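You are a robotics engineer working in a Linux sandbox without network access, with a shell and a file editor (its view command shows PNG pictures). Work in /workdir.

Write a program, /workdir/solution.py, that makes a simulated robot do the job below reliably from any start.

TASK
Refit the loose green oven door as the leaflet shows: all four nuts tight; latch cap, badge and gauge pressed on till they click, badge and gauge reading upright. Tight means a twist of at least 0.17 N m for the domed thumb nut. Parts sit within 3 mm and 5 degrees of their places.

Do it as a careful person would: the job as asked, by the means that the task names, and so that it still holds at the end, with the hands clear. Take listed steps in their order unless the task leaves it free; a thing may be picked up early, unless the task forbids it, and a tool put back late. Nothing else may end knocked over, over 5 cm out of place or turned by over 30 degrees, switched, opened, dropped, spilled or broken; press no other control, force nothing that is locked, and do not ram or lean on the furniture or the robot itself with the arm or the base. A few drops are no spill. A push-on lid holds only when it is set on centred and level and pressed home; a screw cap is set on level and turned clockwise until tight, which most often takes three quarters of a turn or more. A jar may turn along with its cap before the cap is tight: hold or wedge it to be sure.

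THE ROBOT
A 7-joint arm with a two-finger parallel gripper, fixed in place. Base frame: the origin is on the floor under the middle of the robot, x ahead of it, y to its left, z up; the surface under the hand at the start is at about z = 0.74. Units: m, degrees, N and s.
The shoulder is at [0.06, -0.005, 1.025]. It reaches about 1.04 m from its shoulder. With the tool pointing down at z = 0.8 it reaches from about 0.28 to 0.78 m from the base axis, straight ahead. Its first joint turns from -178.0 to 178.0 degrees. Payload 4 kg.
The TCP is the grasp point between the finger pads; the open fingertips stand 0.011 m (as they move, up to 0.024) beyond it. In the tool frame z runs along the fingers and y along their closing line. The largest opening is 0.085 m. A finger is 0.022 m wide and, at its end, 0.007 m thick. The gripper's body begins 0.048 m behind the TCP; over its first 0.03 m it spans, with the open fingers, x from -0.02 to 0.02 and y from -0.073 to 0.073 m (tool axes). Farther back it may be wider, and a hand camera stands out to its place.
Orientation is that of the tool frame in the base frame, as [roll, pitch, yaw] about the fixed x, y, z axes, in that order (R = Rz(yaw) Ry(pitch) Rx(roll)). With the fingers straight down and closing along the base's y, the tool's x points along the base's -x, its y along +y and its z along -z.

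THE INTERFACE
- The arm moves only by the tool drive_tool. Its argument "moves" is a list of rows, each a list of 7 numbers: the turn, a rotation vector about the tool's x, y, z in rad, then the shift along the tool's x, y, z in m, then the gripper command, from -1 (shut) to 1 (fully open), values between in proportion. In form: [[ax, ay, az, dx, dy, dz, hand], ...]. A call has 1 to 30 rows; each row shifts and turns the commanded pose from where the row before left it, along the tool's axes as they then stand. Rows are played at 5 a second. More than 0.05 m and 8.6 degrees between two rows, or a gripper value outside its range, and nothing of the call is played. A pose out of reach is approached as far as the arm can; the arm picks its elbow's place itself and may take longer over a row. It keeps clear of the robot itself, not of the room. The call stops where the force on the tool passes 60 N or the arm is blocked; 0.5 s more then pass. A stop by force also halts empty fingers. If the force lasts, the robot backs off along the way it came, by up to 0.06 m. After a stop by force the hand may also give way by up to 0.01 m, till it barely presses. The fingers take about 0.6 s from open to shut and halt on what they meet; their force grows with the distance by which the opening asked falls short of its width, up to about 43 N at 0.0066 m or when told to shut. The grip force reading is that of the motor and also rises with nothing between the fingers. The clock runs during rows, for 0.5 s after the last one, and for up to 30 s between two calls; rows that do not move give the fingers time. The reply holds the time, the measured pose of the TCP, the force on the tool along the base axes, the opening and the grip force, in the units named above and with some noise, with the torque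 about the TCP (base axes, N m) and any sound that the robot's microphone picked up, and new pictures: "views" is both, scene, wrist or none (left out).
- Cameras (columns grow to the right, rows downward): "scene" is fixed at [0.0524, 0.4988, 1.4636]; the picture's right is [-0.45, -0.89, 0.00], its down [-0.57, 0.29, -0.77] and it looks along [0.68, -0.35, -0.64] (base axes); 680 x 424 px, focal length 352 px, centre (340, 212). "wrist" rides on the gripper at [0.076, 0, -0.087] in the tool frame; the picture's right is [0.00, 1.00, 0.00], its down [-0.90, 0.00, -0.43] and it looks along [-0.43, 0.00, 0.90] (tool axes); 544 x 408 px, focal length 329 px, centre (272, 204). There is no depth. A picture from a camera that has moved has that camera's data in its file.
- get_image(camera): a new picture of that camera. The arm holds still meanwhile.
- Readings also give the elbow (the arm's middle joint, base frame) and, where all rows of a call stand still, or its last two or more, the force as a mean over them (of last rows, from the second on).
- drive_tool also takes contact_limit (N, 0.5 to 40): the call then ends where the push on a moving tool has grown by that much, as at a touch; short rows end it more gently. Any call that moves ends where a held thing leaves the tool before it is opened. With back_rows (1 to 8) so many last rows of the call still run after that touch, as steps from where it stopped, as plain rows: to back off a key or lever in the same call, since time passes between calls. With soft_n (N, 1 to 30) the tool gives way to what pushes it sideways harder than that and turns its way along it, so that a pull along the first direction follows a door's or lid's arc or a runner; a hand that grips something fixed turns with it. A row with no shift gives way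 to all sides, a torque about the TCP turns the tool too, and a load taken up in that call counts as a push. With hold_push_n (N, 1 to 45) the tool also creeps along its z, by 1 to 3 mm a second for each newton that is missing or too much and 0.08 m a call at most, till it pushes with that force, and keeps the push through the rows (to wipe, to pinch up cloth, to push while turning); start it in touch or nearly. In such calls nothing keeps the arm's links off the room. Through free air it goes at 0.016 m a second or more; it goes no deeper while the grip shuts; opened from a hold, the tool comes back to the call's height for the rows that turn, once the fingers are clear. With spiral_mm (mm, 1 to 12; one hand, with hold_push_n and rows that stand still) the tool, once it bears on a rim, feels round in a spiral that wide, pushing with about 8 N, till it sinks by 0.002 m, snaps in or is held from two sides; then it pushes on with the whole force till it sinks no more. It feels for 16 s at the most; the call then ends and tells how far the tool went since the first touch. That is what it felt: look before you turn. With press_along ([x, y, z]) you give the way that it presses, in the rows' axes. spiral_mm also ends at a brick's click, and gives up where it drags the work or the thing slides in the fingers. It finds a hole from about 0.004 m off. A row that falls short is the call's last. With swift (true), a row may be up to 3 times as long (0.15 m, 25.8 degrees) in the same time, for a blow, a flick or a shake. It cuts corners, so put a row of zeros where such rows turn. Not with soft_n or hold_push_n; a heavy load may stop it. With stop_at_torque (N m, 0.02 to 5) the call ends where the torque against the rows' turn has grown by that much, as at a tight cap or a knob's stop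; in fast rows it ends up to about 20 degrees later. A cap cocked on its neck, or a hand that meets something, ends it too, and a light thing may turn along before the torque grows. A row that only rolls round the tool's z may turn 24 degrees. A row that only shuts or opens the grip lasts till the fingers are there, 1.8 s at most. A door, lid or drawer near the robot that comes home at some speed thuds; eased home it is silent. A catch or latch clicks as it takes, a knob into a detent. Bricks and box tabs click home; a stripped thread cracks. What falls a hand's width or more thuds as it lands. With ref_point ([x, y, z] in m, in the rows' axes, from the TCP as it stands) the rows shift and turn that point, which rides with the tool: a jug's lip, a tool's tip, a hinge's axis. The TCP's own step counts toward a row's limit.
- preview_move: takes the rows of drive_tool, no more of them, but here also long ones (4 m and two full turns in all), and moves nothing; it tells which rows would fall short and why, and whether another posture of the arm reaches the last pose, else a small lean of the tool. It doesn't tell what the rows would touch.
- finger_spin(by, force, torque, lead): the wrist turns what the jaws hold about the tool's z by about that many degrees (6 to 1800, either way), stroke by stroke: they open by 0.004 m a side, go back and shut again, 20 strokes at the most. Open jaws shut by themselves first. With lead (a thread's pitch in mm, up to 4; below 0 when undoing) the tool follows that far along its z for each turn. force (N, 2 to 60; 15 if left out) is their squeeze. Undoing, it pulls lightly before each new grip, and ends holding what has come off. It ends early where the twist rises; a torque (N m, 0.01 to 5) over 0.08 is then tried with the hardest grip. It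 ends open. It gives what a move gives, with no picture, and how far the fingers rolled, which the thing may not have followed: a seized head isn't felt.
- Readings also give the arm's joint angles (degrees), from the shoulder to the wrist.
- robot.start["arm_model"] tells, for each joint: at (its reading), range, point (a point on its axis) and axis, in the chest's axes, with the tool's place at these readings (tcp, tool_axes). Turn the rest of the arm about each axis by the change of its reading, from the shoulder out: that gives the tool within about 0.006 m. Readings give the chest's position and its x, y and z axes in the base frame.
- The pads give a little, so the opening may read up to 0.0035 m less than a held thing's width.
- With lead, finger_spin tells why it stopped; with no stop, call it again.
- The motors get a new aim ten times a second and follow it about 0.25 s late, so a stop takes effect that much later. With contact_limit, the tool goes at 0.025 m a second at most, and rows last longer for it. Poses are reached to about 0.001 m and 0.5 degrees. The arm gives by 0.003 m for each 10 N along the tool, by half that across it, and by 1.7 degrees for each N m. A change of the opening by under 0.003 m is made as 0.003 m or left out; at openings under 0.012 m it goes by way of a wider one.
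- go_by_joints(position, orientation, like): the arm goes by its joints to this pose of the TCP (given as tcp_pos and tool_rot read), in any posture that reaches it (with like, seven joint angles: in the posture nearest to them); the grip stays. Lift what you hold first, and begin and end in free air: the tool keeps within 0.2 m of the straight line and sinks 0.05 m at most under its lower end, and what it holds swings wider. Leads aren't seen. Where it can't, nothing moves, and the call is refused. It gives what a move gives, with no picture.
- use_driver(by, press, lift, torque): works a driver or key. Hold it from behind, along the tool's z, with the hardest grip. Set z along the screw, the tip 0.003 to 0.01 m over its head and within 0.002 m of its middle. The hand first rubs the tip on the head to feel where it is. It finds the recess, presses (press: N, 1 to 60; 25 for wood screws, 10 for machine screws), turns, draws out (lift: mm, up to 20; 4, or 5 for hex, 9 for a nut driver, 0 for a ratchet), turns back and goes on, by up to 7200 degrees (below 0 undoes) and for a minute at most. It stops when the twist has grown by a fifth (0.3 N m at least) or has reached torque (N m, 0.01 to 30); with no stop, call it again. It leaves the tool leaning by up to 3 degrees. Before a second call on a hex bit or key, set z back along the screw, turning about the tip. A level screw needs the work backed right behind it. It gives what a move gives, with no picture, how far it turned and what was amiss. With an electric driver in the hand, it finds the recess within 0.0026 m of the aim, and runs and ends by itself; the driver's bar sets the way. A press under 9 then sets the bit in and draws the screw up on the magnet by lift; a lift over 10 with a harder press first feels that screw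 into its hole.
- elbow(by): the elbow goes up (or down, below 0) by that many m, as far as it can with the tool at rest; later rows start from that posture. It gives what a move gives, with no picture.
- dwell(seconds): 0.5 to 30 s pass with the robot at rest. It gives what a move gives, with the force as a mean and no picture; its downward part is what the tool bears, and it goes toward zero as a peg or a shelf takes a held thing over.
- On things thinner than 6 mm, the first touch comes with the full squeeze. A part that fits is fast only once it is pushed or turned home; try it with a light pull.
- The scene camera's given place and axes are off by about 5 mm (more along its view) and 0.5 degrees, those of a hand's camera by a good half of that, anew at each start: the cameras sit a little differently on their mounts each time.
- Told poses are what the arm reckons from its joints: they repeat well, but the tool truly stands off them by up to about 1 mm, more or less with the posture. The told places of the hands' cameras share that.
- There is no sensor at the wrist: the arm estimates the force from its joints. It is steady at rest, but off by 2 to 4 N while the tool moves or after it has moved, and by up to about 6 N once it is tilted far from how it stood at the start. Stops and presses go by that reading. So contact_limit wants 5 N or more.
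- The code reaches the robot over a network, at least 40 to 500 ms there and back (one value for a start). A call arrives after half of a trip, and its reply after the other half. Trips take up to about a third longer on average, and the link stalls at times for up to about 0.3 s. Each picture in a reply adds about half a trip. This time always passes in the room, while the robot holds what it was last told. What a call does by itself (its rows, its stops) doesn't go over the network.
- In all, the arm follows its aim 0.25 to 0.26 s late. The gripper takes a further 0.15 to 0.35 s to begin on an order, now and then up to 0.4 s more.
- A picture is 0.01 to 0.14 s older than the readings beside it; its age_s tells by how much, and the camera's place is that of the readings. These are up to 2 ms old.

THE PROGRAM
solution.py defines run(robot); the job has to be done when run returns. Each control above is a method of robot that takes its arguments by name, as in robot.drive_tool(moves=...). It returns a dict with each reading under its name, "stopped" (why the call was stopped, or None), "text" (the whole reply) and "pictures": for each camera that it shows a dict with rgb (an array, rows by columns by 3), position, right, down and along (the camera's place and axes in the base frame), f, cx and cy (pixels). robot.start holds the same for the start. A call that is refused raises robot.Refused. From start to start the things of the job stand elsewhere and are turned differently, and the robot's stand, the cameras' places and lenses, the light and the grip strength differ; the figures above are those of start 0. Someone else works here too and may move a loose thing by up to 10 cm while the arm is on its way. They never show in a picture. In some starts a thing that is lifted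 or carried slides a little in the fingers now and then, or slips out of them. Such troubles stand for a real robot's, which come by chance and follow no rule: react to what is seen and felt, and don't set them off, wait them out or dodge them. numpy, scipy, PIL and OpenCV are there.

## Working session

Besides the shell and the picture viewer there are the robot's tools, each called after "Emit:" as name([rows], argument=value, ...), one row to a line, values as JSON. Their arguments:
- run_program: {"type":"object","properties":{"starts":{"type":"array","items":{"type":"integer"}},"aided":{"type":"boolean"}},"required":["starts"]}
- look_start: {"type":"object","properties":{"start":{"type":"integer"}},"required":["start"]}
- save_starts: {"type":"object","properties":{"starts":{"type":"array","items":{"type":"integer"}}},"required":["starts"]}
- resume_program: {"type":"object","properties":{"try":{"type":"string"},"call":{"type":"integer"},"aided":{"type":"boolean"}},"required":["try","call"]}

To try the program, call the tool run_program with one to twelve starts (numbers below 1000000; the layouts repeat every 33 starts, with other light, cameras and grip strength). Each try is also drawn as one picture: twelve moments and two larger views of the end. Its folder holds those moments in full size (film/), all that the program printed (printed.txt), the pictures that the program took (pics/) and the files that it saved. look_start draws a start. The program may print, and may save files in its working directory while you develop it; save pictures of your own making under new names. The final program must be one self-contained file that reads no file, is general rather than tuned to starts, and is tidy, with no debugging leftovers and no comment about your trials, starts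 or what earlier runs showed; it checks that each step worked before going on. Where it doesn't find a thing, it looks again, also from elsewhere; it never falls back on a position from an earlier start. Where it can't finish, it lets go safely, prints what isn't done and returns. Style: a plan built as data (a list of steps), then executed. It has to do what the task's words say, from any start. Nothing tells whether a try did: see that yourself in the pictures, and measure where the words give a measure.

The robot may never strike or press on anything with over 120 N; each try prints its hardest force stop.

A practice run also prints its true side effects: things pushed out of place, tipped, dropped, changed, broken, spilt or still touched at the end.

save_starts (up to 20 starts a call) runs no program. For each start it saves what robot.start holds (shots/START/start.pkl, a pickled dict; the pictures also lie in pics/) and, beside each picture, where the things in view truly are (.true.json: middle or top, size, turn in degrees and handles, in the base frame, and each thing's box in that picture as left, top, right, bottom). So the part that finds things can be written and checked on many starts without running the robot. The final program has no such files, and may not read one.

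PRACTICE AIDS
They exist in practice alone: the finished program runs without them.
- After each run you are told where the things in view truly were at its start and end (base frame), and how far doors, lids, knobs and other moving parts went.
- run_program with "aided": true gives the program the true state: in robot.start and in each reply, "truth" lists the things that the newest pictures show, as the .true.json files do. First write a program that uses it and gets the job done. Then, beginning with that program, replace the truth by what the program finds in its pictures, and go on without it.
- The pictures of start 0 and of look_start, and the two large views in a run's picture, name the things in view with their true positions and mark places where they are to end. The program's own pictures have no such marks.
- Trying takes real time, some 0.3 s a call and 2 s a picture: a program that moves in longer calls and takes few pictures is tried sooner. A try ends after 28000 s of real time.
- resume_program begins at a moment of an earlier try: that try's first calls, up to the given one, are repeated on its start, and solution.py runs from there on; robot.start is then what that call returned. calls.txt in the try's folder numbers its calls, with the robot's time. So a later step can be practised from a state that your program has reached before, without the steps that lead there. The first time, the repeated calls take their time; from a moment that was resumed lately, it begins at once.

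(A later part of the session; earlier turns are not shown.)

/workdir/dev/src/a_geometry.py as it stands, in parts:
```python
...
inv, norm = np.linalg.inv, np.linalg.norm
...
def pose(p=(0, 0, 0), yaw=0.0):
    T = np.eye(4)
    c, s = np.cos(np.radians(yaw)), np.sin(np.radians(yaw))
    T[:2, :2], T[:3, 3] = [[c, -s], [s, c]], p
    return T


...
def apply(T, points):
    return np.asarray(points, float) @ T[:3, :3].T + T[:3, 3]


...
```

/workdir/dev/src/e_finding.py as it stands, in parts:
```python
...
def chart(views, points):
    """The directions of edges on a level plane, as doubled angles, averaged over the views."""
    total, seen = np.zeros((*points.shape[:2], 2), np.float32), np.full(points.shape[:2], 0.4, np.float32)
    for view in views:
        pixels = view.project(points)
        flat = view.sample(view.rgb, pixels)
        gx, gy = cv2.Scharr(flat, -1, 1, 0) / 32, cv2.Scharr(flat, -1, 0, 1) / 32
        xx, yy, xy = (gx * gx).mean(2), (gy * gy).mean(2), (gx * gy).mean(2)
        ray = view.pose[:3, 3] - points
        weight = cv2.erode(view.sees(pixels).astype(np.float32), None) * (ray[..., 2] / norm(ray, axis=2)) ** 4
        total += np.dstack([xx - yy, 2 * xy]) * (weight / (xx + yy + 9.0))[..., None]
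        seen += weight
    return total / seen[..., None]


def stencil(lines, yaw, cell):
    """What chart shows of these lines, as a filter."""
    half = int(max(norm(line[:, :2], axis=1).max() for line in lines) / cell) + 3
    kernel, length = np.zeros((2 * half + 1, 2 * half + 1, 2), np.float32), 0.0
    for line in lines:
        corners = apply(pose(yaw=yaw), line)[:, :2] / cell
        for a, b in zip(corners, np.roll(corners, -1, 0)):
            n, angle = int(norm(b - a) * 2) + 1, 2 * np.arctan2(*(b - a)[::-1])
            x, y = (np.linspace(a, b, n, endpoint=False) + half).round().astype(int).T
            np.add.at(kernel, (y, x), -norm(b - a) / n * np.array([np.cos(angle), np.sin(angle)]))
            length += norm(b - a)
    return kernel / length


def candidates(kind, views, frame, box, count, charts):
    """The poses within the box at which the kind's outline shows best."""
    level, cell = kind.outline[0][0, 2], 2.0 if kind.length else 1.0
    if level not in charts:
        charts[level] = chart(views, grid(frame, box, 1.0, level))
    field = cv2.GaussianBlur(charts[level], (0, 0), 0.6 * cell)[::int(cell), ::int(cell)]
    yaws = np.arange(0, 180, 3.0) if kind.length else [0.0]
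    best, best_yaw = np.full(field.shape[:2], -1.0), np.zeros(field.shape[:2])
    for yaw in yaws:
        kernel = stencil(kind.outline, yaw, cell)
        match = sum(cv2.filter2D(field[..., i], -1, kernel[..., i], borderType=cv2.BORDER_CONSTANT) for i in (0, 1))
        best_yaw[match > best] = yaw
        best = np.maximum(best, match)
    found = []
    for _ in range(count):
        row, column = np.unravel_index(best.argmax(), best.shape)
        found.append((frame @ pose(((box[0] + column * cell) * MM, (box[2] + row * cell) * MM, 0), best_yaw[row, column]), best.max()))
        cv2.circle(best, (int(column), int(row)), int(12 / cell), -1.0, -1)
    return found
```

View /workdir/tmp/a.png

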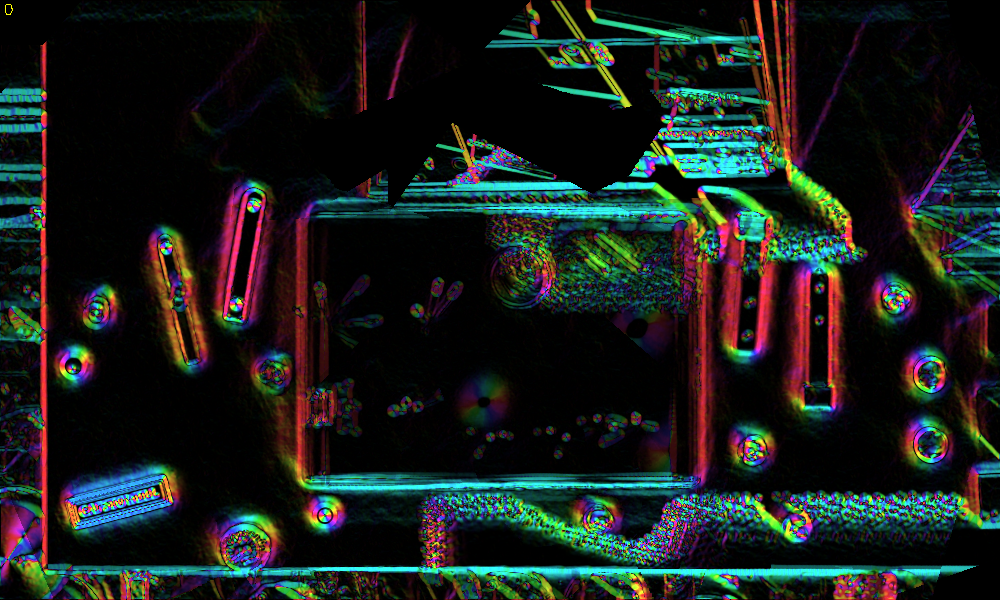

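```bash
cd /workdir/dev; python3 - <<'EOF'
s=open('src/e_finding.py').read()
s=s.replace("""        total += np.dstack([xx - yy, 2 * xy]) * (weight / (xx + yy + 9.0))[..., None]
""","""        steepest = cv2.dilate(xx + yy, np.ones((5, 5), np.uint8))
        total += np.dstack([xx - yy, 2 * xy]) * (2 * weight / (xx + yy + steepest + 24.0))[..., None]
""")
a=s.index("def stencil"); b=s.index("def candidates")
s=s[:a]+'''def stencil(kind, yaw, cell):
    """What chart shows of a kind's outline, as a filter; a bar's ends count nearly as much as its sides."""
    half = int(norm(kind.outline[0][:, :2], axis=1).max() / cell) + 3
    kernel = np.zeros((2 * half + 1, 2 * half + 1, 2), np.float32)
    for line in kind.outline:
        for a, b in zip(line / cell, np.roll(line, -1, 0) / cell):
            length, angle = norm(b - a), np.arctan2(b[1] - a[1], b[0] - a[0])
            weight = 1 + 0.6 * kind.length / kind.width * np.sin(angle) ** 2
            n, doubled = int(length * 2) + 1, 2 * (angle + np.radians(yaw))
            x, y, _ = (apply(pose(yaw=yaw), np.linspace(a, b, n, endpoint=False)) + half).round().astype(int).T
            np.add.at(kernel, (y, x), -weight * length / n * np.array([np.cos(doubled), np.sin(doubled)]))
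    return kernel / norm(kernel, axis=2).sum()


'''+s[b:]
s=s.replace("stencil(kind.outline, yaw, cell)","stencil(kind, yaw, cell)").replace("np.arange(0, 180, 3.0)","np.arange(0, 180, 4.0)")
open('src/e_finding.py','w').write(s)
EOF
python3 t_det.py
```

```text
010_start0  str:TT(0.27) nut:ooo.T.oTT....T(0.19) bus:T(0.59) lat:.oT(0.21) cap:oT(0.52) pil:TT(0.53) bar:T(0.35) gau:T(0.50) bad:T(0.37) lid:TT(0.41) 7.6s
010_start1  str:TT(0.31) nut:oo.TT..TooT(0.23) bus:T(0.48) lat:oT(0.20) cap:T(0.51) pil:TT(0.46) bar:T(0.28) gau:T(0.37) bad:T(0.30) lid:TT(0.36) 9.9s
010_start4  str:TT(0.26) nut:oo.To.ToT.T(0.22) bus:T(0.48) lat:oT(0.18) cap:T(0.47) pil:TT(0.43) bar:T(0.30) gau:T(0.50) bad:T(0.31) lid:TT(0.40) 8.9s
010_start6  str:ToT(0.23) nut:ooT.oo.TTo.T(0.20) bus:T(0.45) lat:oT(0.20) cap:oT(0.36) pil:TT(0.33) bar:T(0.31) gau:T(0.47) bad:T(0.35) lid:TooT(0.26) 9.2s
011_start7  str:TT(0.30) nut:ooTTo...T!MISS(0.24) bus:T(0.51) lat:oT(0.21) cap:oT(0.40) pil:TT(0.36) bar:T(0.31) gau:T(0.47) bad:T(0.30) lid:TT(0.41) 7.4s
011_start9  str:TT(0.28) nut:ooTTooT..o.o.T(0.21) bus:T(0.51) lat:T(0.22) cap:oT(0.30) pil:TT(0.42) bar:T(0.28) gau:T(0.51) bad:T(0.37) lid:TT(0.46) 7.2s
11_start10  str:ToooooT(0.20) nut:oo.oTooT.T!MISS(0.22) bus:T(0.51) lat:ooT(0.20) cap:T(0.51) pil:TT(0.44) bar:T(0.31) gau:T(0.59) bad:T(0.39) lid:TT(0.44) 7.2s
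10_start13  str:TT(0.27) nut:ooo.TTToT(0.24) bus:T(0.48) lat:T(0.21) cap:T(0.50) pil:TT(0.50) bar:T(0.33) gau:T(0.54) bad:T(0.31) lid:TT(0.43) 6.7s
11_start15  str:ToT(0.27) nut:oooo..TTo...TT(0.21) bus:T(0.48) lat:Tooo.oT(0.16) cap:oT(0.34) pil:TT(0.41) bar:T(0.32) gau:T(0.54) bad:T(0.30) lid:TT(0.41) 7.0s
11_start17  str:TT(0.30) nut:oooTo..TT!MISS(0.23) bus:T(0.53) lat:oT(0.21) cap:oT(0.46) pil:TT(0.38) bar:T(0.34) gau:T(0.54) bad:T(0.35) lid:TT(0.42) 8.2s
11_start18  str:TooT(0.22) nut:oooo.T.TT.T(0.23) bus:T(0.54) lat:T(0.22) cap:oT(0.46) pil:TT(0.36) bar:T(0.30) gau:T(0.58) bad:T(0.34) lid:TT(0.43) 8.3s
11_start22  str:ToT(0.24) nut:ooo.T.oTT..o.T(0.19) bus:T(0.43) lat:o.T(0.18) cap:T(0.45) pil:TT(0.50) bar:T(0.34) gau:T(0.48) bad:T(0.33) lid:TT(0.40) 7.3s
11_start25  str:TT(0.26) nut:ooTTT.T(0.24) bus:T(0.47) lat:T(0.21) cap:oT(0.41) pil:TT(0.39) bar:T(0.32) gau:T(0.52) bad:T(0.30) lid:TT(0.44) 7.3s
10_start32  str:ToT(0.29) nut:ooTo.oT.T.T(0.24) bus:T(0.53) lat:T(0.27) cap:T(0.51) pil:TT(0.41) bar:T(0.36) gau:T(0.58) bad:T(0.39) lid:TT(0.40) 8.0s
11_start34  str:TT(0.36) nut:ooT..oo.TTT(0.24) bus:T(0.51) lat:oooooT(0.18) cap:T(0.50) pil:TT(0.44) bar:T(0.36) gau:T(0.48) bad:T(0.35) lid:TT(0.41) 10.3s
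11_start38  str:TT(0.31) nut:oo.oTTT.T(0.26) bus:T(0.48) lat:o.T(0.20) cap:T(0.50) pil:TT(0.52) bar:T(0.33) gau:T(0.49) bad:T(0.35) lid:TT(0.43) 7.7s
```

```bash
cd /workdir; ls; ls dev dev/src; cat dev/src/a_geometry.py dev/src/b_arm.py
```

```text
dev
pics
runs
shots
solution.py
start0
tmp
dev:
ba.py
base.py
cal.pkl
cand.pkl
collect.py
core.py
data.py
door0.py
door8.pkl
door8b.pkl
doors.pkl
exp1.py
exp2.py
fitdoor.py
fitdoor2.py
fitfinger.py
fitparts.py
lay.py
lib.py
src
t_cal.py
t_det.py
t_fing.py
util.py

dev/src:
a_geometry.py
b_arm.py
c_shapes.py
d_views.py
e_finding.py
import cv2
import numpy as np
from dataclasses import dataclass, field
from scipy.spatial import ConvexHull
from scipy.spatial.transform import Rotation as Rot

MM = 1e-3
TABLE = 0.74
inv, norm = np.linalg.inv, np.linalg.norm


class Trouble(Exception):
    """A step did not work."""


# ---------------------------------------------------------------- geometry

def pose(p=(0, 0, 0), yaw=0.0):
    T = np.eye(4)
    c, s = np.cos(np.radians(yaw)), np.sin(np.radians(yaw))
    T[:2, :2], T[:3, 3] = [[c, -s], [s, c]], p
    return T


def screw(shift=(0, 0, 0), turn=(0, 0, 0)):
    T = np.eye(4)
    T[:3, :3], T[:3, 3] = Rot.from_rotvec(turn).as_matrix(), shift
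    return T


def apply(T, points):
    return np.asarray(points, float) @ T[:3, :3].T + T[:3, 3]


def raised(T, height):
    return pose((0, 0, height)) @ T


def wrap(angle):
    return (angle + 180.0) % 360.0 - 180.0


def heading(T):
    return np.degrees(np.arctan2(T[1, 0], T[0, 0]))


def turn_of(T):
    return Rot.from_matrix(T[:3, :3]).as_rotvec()


def downward(p, yaw, lean=0.0):
    """Tool pose with the fingers down and the camera towards yaw; lean swings the fingers that way."""
    return pose(p, yaw) @ screw(turn=(0, -np.radians(lean), 0)) @ np.diag([1.0, -1.0, -1.0, 1.0])


def tilt_and_yaw(T):
    axis = np.cross((0, 0, -1.0), T[:3, 2])
    tilt = axis / max(norm(axis), 1e-9) * np.arctan2(norm(axis), -T[2, 2])
    return tilt, heading(screw(turn=-tilt) @ T)


# ---------------------------------------------------------------- the arm

SHOULDER = np.array([0.06, 0.0, 1.025])
UPPER_ARM, FOREARM, HAND = 0.421, 0.314, 0.310
NEAREST, FARTHEST, WRIST_BEND = 0.26, 0.722, 112.0
OPEN = 85 * MM
CAMERA_AT, CAMERA_AXIS = np.array([0.076, 0, -0.086]), np.array([-0.43, 0, 0.903])


def wrist_of(T):
    """The wrist's centre, from the shoulder."""
    return T[:3, 3] - HAND * T[:3, 2] - SHOULDER


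def bearing(T):
    x, y, _ = wrist_of(T)
    return np.degrees(np.arctan2(y, x))


def winding(T):
    """About how far the last joint is turned from its middle."""
    return wrap(tilt_and_yaw(T)[1] - bearing(T))


def stretch(T):
    """+1 where a pose is too far for the arm, -1 where it is too near, else 0."""
    w = wrist_of(T)
    d = norm(w)
    if not NEAREST < d < FARTHEST:
        return 1 if d > NEAREST else -1
    slope = np.arcsin(w[2] / d) - np.arccos((FOREARM ** 2 + d ** 2 - UPPER_ARM ** 2) / (2 * FOREARM * d))
    forearm = np.r_[np.cos(slope) * w[:2] / norm(w[:2]), np.sin(slope)]
    return int(forearm @ T[:3, 2] < np.cos(np.radians(WRIST_BEND)))


def within_reach(T):
    """The pose, shifted towards or away from the robot as far as the arm needs."""
    T = T.copy()
    outward = wrist_of(T)[:2] / norm(wrist_of(T)[:2])
    for _ in range(150):
        if not stretch(T):
            break
        T[:2, 3] -= stretch(T) * 2 * MM * outward
    return T


def vantage(target, yaw, lean, distance):
    """A tool pose whose camera looks at target, swung about it where the arm needs that."""
    T = pose(target) @ downward((0, 0, 0), yaw, lean) @ pose(-CAMERA_AXIS * distance - CAMERA_AT)
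    for _ in range(25):
        if not stretch(T):
            break
        across = np.cross(wrist_of(T), (0, 0, 1.0))
        swing = screw(turn=across / norm(across) * np.radians(2) * stretch(T))
        T = pose(target) @ swing @ pose(-np.asarray(target)) @ T
    return within_reach(T)


class Arm:
    """Turns goals into rows and keeps track of the pose that the robot was told."""

    def __init__(self, robot):
        self.robot, self.opening = robot, OPEN
        self.note(robot.start)

    def note(self, reply, aim=None):
        self.reply = reply
        self.at = screw(reply['tcp_pos'], Rot.from_euler('xyz', reply['tool_rot'], degrees=True).as_rotvec())
        miss = None if aim is None or reply['stopped'] else inv(aim) @ self.at
        if miss is None or norm(miss[:3, 3]) > 2.5 * MM or norm(turn_of(miss)) > np.radians(1.5):
            self.aim, self.landings = self.at, 1
        else:
            self.landings = min(self.landings + 1, 6)
            self.aim = aim @ screw(miss[:3, 3] / self.landings, turn_of(miss) / self.landings)
        return reply

    @property
    def width(self):
        return self.reply['grip_width']

    def play(self, path, **options):
        """Drives through a list of poses; options hold for the last call."""
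        while True:
            now, path = path[:30], path[30:]
            steps = [inv(a) @ b for a, b in zip([self.aim] + now, now)]
            rows = [[*map(float, turn_of(s)), *map(float, s[:3, 3]), float(2 * self.opening / OPEN - 1)]
                    for s in steps]
            reply = self.note(self.robot.drive_tool(moves=rows, **({} if path else options)), now[-1])
            if not path or reply['stopped']:
                return reply

    def route(self, goals, step):
        path, wound = [self.aim], self.reply['joint angles'][6]
        yaw = bearing(self.aim) + wound + wrap(winding(self.aim) - wound)
        for goal in goals:
            start = path[-1]
            a = np.r_[start[:3, 3], tilt_and_yaw(start)[0], yaw]
            yaw = bearing(goal) + winding(goal)
            b = np.r_[goal[:3, 3], tilt_and_yaw(goal)[0], yaw]
            turn = np.hypot(b[6] - a[6], np.degrees(norm(b[3:6] - a[3:6])))
            n = int(np.ceil(max(norm(b[:3] - a[:3]) / step, turn / 8.2, 1)))
            while True:
                leg = [within_reach(screw(q[:3], q[3:6]) @ downward((0, 0, 0), q[6]))
                       for q in np.linspace(a, b, n + 1)[1:-1]] + [goal]
                steps = [inv(p) @ q for p, q in zip([start] + leg, leg)]
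                if all(norm(s[:3, 3]) < 0.049 and norm(turn_of(s)) < np.radians(8.5) for s in steps):
                    break
                if n > 150:
                    raise Trouble('the arm finds no way there')
                n += 1
            path += leg
        return path[1:]

    def go(self, *goals, step=0.047, rest=0, **options):
        """Moves in free air; makes sure of getting there."""
        for _ in range(3):
            reply = self.play(self.route(goals, step) + [goals[-1]] * rest, **options)
            if reply['stopped']:
                raise Trouble('the arm was stopped on its way: ' + reply['stopped'])
            miss = inv(goals[-1]) @ self.at
            if norm(miss[:3, 3]) < 3 * MM and norm(turn_of(miss)) < np.radians(2):
                return reply
            goals = goals[-1:]
        raise Trouble('the arm falls short of a pose')

    def unwind(self, towards):
        """Takes up the plain elbow-up posture, high over the table and facing that way."""
        for radius, height, aside in ((0.42, 1.04, 0), (0.50, 1.02, 0), (0.42, 1.10, 25), (0.42, 1.10, -25)):
            yaw = float(towards + aside)
            goal = downward(apply(pose((*SHOULDER[:2], height), yaw), (radius, 0, 0)), yaw, 10)
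            angles = Rot.from_matrix(goal[:3, :3]).as_euler('xyz', degrees=True)
            try:
                return self.note(self.robot.go_by_joints(position=goal[:3, 3].tolist(), orientation=angles.tolist(),
                                                         like=[yaw, 15, 0, 90, 0, 65, 0]))
            except self.robot.Refused:
                continue
```

```bash
cd /workdir; cat dev/src/c_shapes.py dev/src/d_views.py
```

```text
# ---------------------------------------------------------------- shapes (in mm)

def circle(r, z, x=0.0, y=0.0, n=32):
    a = np.arange(n) * 2 * np.pi / n
    return np.c_[x + r * np.cos(a), y + r * np.sin(a), np.full(n, z)]


def turned(profile, x=0.0, y=0.0, n=32):
    return np.vstack([circle(r, z, x, y, n) for r, z in profile])


def oblong(x0, x1, width, z, radii, inset=0.0, y=0.0):
    (left, right), h = radii, width / 2
    corners = [(x1 - right, h - right, right), (x0 + left, h - left, left),
               (x0 + left, left - h, left), (x1 - right, right - h, right)]
    return np.array([(cx + max(r - inset, 0.05) * np.cos(a), y + cy + max(r - inset, 0.05) * np.sin(a), z)
                     for k, (cx, cy, r) in enumerate(corners) for a in (k + np.linspace(0, 1, 6)) * np.pi / 2])


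def slab(x0, x1, width, z0, z1, radii, fillet, y=0.0):
    return np.vstack([oblong(x0, x1, width, z, radii, fillet * (1 - np.cos(a)), y)
                      for a in np.linspace(0, np.pi / 2, 4 if fillet > 2 else 2)
                      for z in (z0 + fillet * (1 - np.sin(a)), z1 - fillet * (1 - np.sin(a)))])


def pin(x, y, r, foot, top):
    return turned([(r, foot), (r, top - 1.1), (r - 1.1, top)], x, y, 16)


class Rim:
    """A closed line on a thing; dark where its inside is darker than its outside."""

    def __init__(self, points, weight=1.0, dark=False):
        self.points, self.weight, self.dark = points * MM, weight, dark

    def line(self, pixels):
        return np.arange(len(pixels))


class Lump(Rim):
    """A convex piece of a thing, seen by its outline."""

    def __init__(self, points, weight=1.0, dark=False):
        super().__init__(points, weight, dark)
        self.faces = np.unique(ConvexHull(self.points).equations.round(7), axis=0)

    def line(self, pixels):
        return cv2.convexHull(pixels.astype(np.float32), clockwise=True, returnPoints=False)[:, 0]

    def hides(self, eye, points):
        a = self.faces[:, :3] @ eye + self.faces[:, 3] + 0.4 * MM
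        b = points @ self.faces[:, :3].T + self.faces[:, 3] + 0.4 * MM
        t = a / (a - b + 1e-12)
        enter = np.where((a > 0) & (b <= 0), t, 0).max(1)
        leave = np.where((a <= 0) & (b > 0), t, 1).min(1)
        return (enter < leave) & ~((a > 0) & (b > 0)).any(1)


def hidden(shape, T, eye, points):
    eye, points = apply(inv(T), eye), apply(inv(T), points)
    return np.any([piece.hides(eye, points) for piece in shape if isinstance(piece, Lump)], axis=0)


DOOR_TOP = 34.0
DOOR = [Lump(slab(-194.65, 194.65, 268.8, 0, DOOR_TOP, (10, 10), 9.9), 0.3, dark=True),
        Lump(slab(-180, -166, 28, DOOR_TOP, 41.3, (0.6, 0.6), 0.5, y=-60)),
        Rim(circle(23.5, 38, 25, 70)), Rim(circle(27, 38, 25, 70)),
        Lump(pin(-95, -60, 3.6, DOOR_TOP, 58)),
        *[Lump(pin(135, v, 3.0, DOOR_TOP, 54)) for v in (75, -75)],
        *[Lump(pin(102, v, 2.9, DOOR_TOP, 42)) for v in (75, -75)],
        *[Lump(pin(u, -85, 2.2, DOOR_TOP, 39.5)) for u in (-10, 60)],
        *[Lump(pin(u, 25, 2.9, DOOR_TOP, 80)) for u in (-172, -72)],
        *[Lump(pin(-173, v, 2.5, 41.3, 55)) for v in (-49, -71)]]


@dataclass(eq=False)
class Kind:
    name: str
    shape: list
    outline: list               # closed lines at one height, by which it is first spotted
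    width: float                # between the fingers
    height: float
    length: float = 0.0         # 0 for a round thing


def _kinds():
    knuckle = turned([(11.2, -15), (11.2, 15)], n=24)[:, [0, 2, 1]] + (57.3, 0, 11.3)
    yield Kind('hinge strap',
               [Lump(slab(-69, 50, 22.4, 0, 11.3, (5.4, 5.4), 0.8)), Lump(knuckle),
                Rim(circle(3.75, 11.3, -52.3), dark=True), Rim(circle(3.75, 11.3, -19.3), dark=True)],
               [oblong(-69, 69, 23, 9, (5, 5))], 22.4, 22.5, 138)
    yield Kind('nut', [Lump(turned([(12.3, 0), (12.4, 8.8), (10.6, 12), (6.6, 15.6), (2.6, 18)]))],
               [circle(12.7, 9)], 24.2, 18)
    yield Kind('latch bush',
               [Lump(turned([(10.7, 0), (10.7, 8)])), Rim(circle(10.5, 8), 0.5), Rim(circle(4.5, 8), dark=True)],
               [circle(10.7, 9), circle(4.5, 9)], 21.6, 8)
    yield Kind('latch bar',
               [Lump(slab(-65, 64, 13.5, 0, 8, (2.8, 5.2), 0.8)), Rim(circle(4.7, 8, 52.2), dark=True),
                Lump(turned([(4.8, 16), (7.7, 19.6), (7.7, 32), (5.8, 34)], 4.2), 2.0, dark=True)],
               [oblong(-64.5, 64.5, 13.5, 9, (4, 4))], 13.8, 34, 130)
    yield Kind('latch cap', [Lump(turned([(10.9, 0), (11, 10.5), (7.2, 13.9), (2, 15)]), dark=True)],
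               [circle(11.3, 9)], 22, 15)
    yield Kind('pillar',
               [Lump(turned([(9.8, 0), (9.8, 26)])), Rim(circle(9.6, 26), 0.5), Rim(circle(3.3, 26), dark=True)],
               [circle(9.7, 26), circle(3.3, 26)], 19.4, 26)
    yield Kind('handle bar',
               [Lump(slab(-66, 64.5, 19.2, 0, 10.5, (4, 8.3), 1.5)),
                Rim(circle(4.3, 10.5, -51.2), dark=True), Rim(circle(4.3, 10.5, 48.8), dark=True)],
               [oblong(-65.2, 65.2, 19.2, 9, (6, 6))], 19.8, 11, 132)
    yield Kind('gauge', [Lump(turned([(21.7, 0), (22, 17.5)])), Rim(circle(20, 17))],
               [circle(21.5, 17)], 44, 18)
    yield Kind('badge',
               [Lump(slab(-50, 50, 28, 0, 9.7, (0.6, 0.6), 0.5)),
                Rim(oblong(-46, 46, 19.2, 9.7, (1.5, 1.5)), 0.4), Rim(oblong(-47.3, 47.3, 21.6, 9.7, (2.5, 2.5)), 0.4)],
               [oblong(-50, 50, 28, 9, (1, 1))], 28, 10, 100)
    yield Kind('hotplate lid', [Lump(turned([(15.5, 0), (15.5, 6), (10, 10), (3, 11)]))], [circle(15.6, 9)], 31, 11)


KINDS = STRAP, NUT, BUSH, LATCH, CAP, PILLAR, HANDLE, GAUGE, BADGE, LID = list(_kinds())


# ---------------------------------------------------------------- pictures

def finger_tip(opening):
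    """How far the fingertips stand beyond the TCP."""
    return np.sqrt((57.1 * MM) ** 2 - (opening / 2 - 5 * MM) ** 2) - 32.8 * MM


def finger_pieces(opening):
    """Convex pieces, in the tool frame, that cover both fingers."""
    y, z = opening / 2 / MM, finger_tip(opening) / MM
    pad = [(12, y - 1, z + 2.5), (12, y + 9, z + 2.5), (12, y - 1, z - 38), (12, y + 9, z - 38)]
    back = [(9, y + 5, z - 3), (9, y + 14, z - 6), (15, y + 30, z - 36), (15, y + 2, z - 42)]
    links = [(20, y + 2, z - 38), (20, y + 32, z - 38), (20, y / 2 + 58, z - 62), (20, y / 2 + 58, -80), (20, 6, -66)]
    return [np.array([(sx * a, side * b, c) for a, b, c in piece for sx in (1, -1)]) * MM
            for piece in (pad, back, links) for side in (1, -1)]


class View:
    """A picture with its camera's pose."""

    def __init__(self, picture, mount=np.eye(4), tool=None, opening=None):
        self.rgb = cv2.GaussianBlur(picture['rgb'].astype(np.float32), (0, 0), 0.7)
        self.f, self.centre = picture['f'], np.array([picture['cx'], picture['cy']]) - 0.5
        axes = np.transpose([picture['right'], picture['down'], picture['along']])
        self.told = screw(picture['position'], Rot.from_matrix(axes).as_rotvec())
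        self.pose, self.tool = self.told @ mount, tool
        self.gx, self.gy = cv2.Scharr(self.rgb, -1, 1, 0) / 32, cv2.Scharr(self.rgb, -1, 0, 1) / 32
        self.free = np.pad(np.ones(np.subtract(self.rgb.shape[:2], 6), np.uint8), 3)
        for piece in finger_pieces(opening) if tool is not None else []:
            cv2.fillConvexPoly(self.free, cv2.convexHull(self.project(apply(tool, piece)).round().astype(np.int32)), 0)

    def project(self, points):
        q = apply(inv(self.pose), points)
        return (self.f * q[..., :2] / np.maximum(q[..., 2:], 5 * MM) + self.centre).astype(np.float32)

    def sample(self, image, pixels, how=cv2.INTER_LINEAR):
        if pixels.ndim == 3:
            return cv2.remap(image, pixels.astype(np.float32), None, how)
        return self.sample(image, pixels[None], how)[0]

    def sees(self, pixels):
        return self.sample(self.free, pixels, cv2.INTER_NEAREST) > 0

    def edges(self, shape, T, blockers=()):
        """The shape's visible edges: points on it, their pixels and outward normals, weights, darkness."""
        found, camera = [], inv(self.pose) @ T
        for piece in shape:
            corners = piece.points[apply(camera, piece.points)[:, 2] > 20 * MM]
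            if len(corners) < len(piece.points):
                continue
            pixels = self.project(apply(T, corners))
            i = piece.line(pixels)
            j = np.roll(i, -1)
            sides = pixels[j] - pixels[i]
            lengths = norm(sides, axis=1) + 1e-9
            ends = np.r_[0, np.cumsum(lengths)]
            s = np.arange(1.0, min(ends[-1], 8000), 2.0)
            k = np.searchsorted(ends, s, 'right') - 1
            depth, t = apply(camera, corners)[:, 2], (s - ends[k]) / lengths[k]
            t = (t * depth[i[k]] / (t * depth[i[k]] + (1 - t) * depth[j[k]]))[:, None]
            found.append(np.c_[corners[i[k]] * (1 - t) + corners[j[k]] * t, sides[k][:, ::-1] * (-1, 1) / lengths[k, None],
                               np.full((len(k), 2), (piece.weight, piece.dark))])
        found = np.vstack(found + [np.zeros((0, 7))])
        if len(found):
            found = found[self.sees(self.project(apply(T, found[:, :3])))]
        for other, place in [(shape, T), *blockers]:
            found = found[~hidden(other, place, self.pose[:3, 3], apply(T, found[:, :3]))]
        return found[:, :3], self.project(apply(T, found[:, :3])), found[:, 3:5], found[:, 5], found[:, 6] > 0

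    def peaks(self, pixels, normals, dark, reach):
        """Offsets along the normals at which the picture has an edge, and how clear each is."""
        offsets = np.arange(-reach - 0.5, reach + 0.6, 0.5)
        at = pixels[:, None] + offsets[None, :, None] * normals[:, None]
        gx, gy = (self.sample(g, at, cv2.INTER_CUBIC) for g in (self.gx, self.gy))
        nx, ny = normals[:, 0, None, None], normals[:, 1, None, None]
        across, along = gx * nx + gy * ny, ((gy * nx - gx * ny) ** 2).mean(2)[:, 1:-1]
        steep = np.sqrt((across ** 2).mean(2)) * ~(dark[:, None] & (across.sum(2) < 0))
        before, here, after = steep[:, :-2], steep[:, 1:-1], steep[:, 2:]
        top = (here > before) & (here >= after)
        offsets = offsets[1:-1] + 0.25 * top * (after - before) / np.where(top, 2 * here - before - after, 1)
        clear = top * here / (2 + here / 2 + steep.max(1, keepdims=True) / 2)
        return offsets, clear * (here ** 2 / (here ** 2 + along + 1e-6)) ** 2

    def flow(self, points, normals):
        """How far edges at these points move along their normals as the points shift and turn (mm, mrad)."""
        q = apply(inv(self.pose), points)
        slope = self.f / q[:, 2:] * np.c_[normals, -(normals * q[:, :2]).sum(1) / q[:, 2]]
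        return np.c_[slope, np.cross(q, slope)] * MM


def carried_over(T):
    """Turns a small shift and turn in a frame into the same motion in the frame's parent."""
    R, p = T[:3, :3], T[:3, 3]
    return np.block([[R, np.cross(p, R.T).T], [np.zeros((3, 3)), R]])


def settle(terms, stiffness, start, sigma):
    """Robust least squares over edges that each have several candidates; returns the step and the match."""
    x, match = np.zeros(len(stiffness)), 0.0
    for _ in range(12):
        H, b, best, total = np.diag(stiffness), -stiffness * start, 0.0, 40.0
        for columns, J, offsets, clear, weights in terms:
            liking = clear * np.exp(-(offsets - (J @ x[columns])[:, None]) ** 2 / (2 * sigma ** 2))
            H[np.ix_(columns, columns)] += (J.T * (weights * liking.sum(1))) @ J
            b[columns] += J.T @ (weights * (liking * offsets).sum(1))
            best, total = best + weights @ liking.max(1), total + weights.sum()
        x, match = np.linalg.solve(H, b), best / total
    return x, match


FIXED = 1e7
LYING = np.array([0.02, 0.02, FIXED, FIXED, FIXED, 0.001])
ROUGH, FINE = [(7, 3.5), (5, 2.0), (3, 1.2), (3, 0.8)], [(4, 1.8), (3, 1.1), (3, 0.8)]


def fit(shape, T, views, passes=FINE, stiffness=LYING, blockers=()):
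    """Moves the shape onto the edges in the views; returns its pose and how well it matches (0 to 1)."""
    moved, match = np.zeros(6), 0.0
    for reach, sigma in passes:
        terms = []
        for view in views:
            points, pixels, normals, weights, dark = view.edges(shape, T, blockers)
            if len(points):
                J = view.flow(apply(T, points), normals) @ carried_over(inv(view.pose) @ T)
                terms.append((np.arange(6), J, *view.peaks(pixels, normals, dark, reach), weights))
        step, match = settle(terms, stiffness, moved, sigma)
        T, moved = T @ screw(step[:3] * MM, step[3:] * MM), moved + step
    return T, match


def calibrate(views, door):
    """Fits the door and the hand camera's error on its mount together; returns both, and the match."""
    state = np.zeros(12 + 6 * len(views))
    stiffness = np.r_[LYING, [0.3] * 3, [0.1] * 3, np.tile([40.0] * 3 + [10.0] * 3, len(views))]
    for reach, sigma in [(10, 5), (8, 3.5), (5, 2), (4, 1.3), (3, 0.9), (3, 0.7)]:
        terms = []
        for i, view in enumerate(views):
            points, pixels, normals, weights, dark = view.edges(DOOR, door)
            if len(points):
                flow = view.flow(apply(door, points), normals)
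                J = np.c_[flow @ carried_over(inv(view.pose) @ door), -flow, -flow]
                terms.append((np.r_[:12, 12 + 6 * i:18 + 6 * i], J, *view.peaks(pixels, normals, dark, reach), weights))
        step, match = settle(terms, stiffness, state, sigma)
        state += step
        door = door @ screw(step[:3] * MM, step[3:6] * MM)
        for view, own in zip(views, state[12:].reshape(-1, 6) + state[6:12]):
            view.pose = view.told @ screw(own[:3] * MM, own[3:] * MM)
    return door, screw(state[6:9] * MM, state[9:12] * MM), match
```

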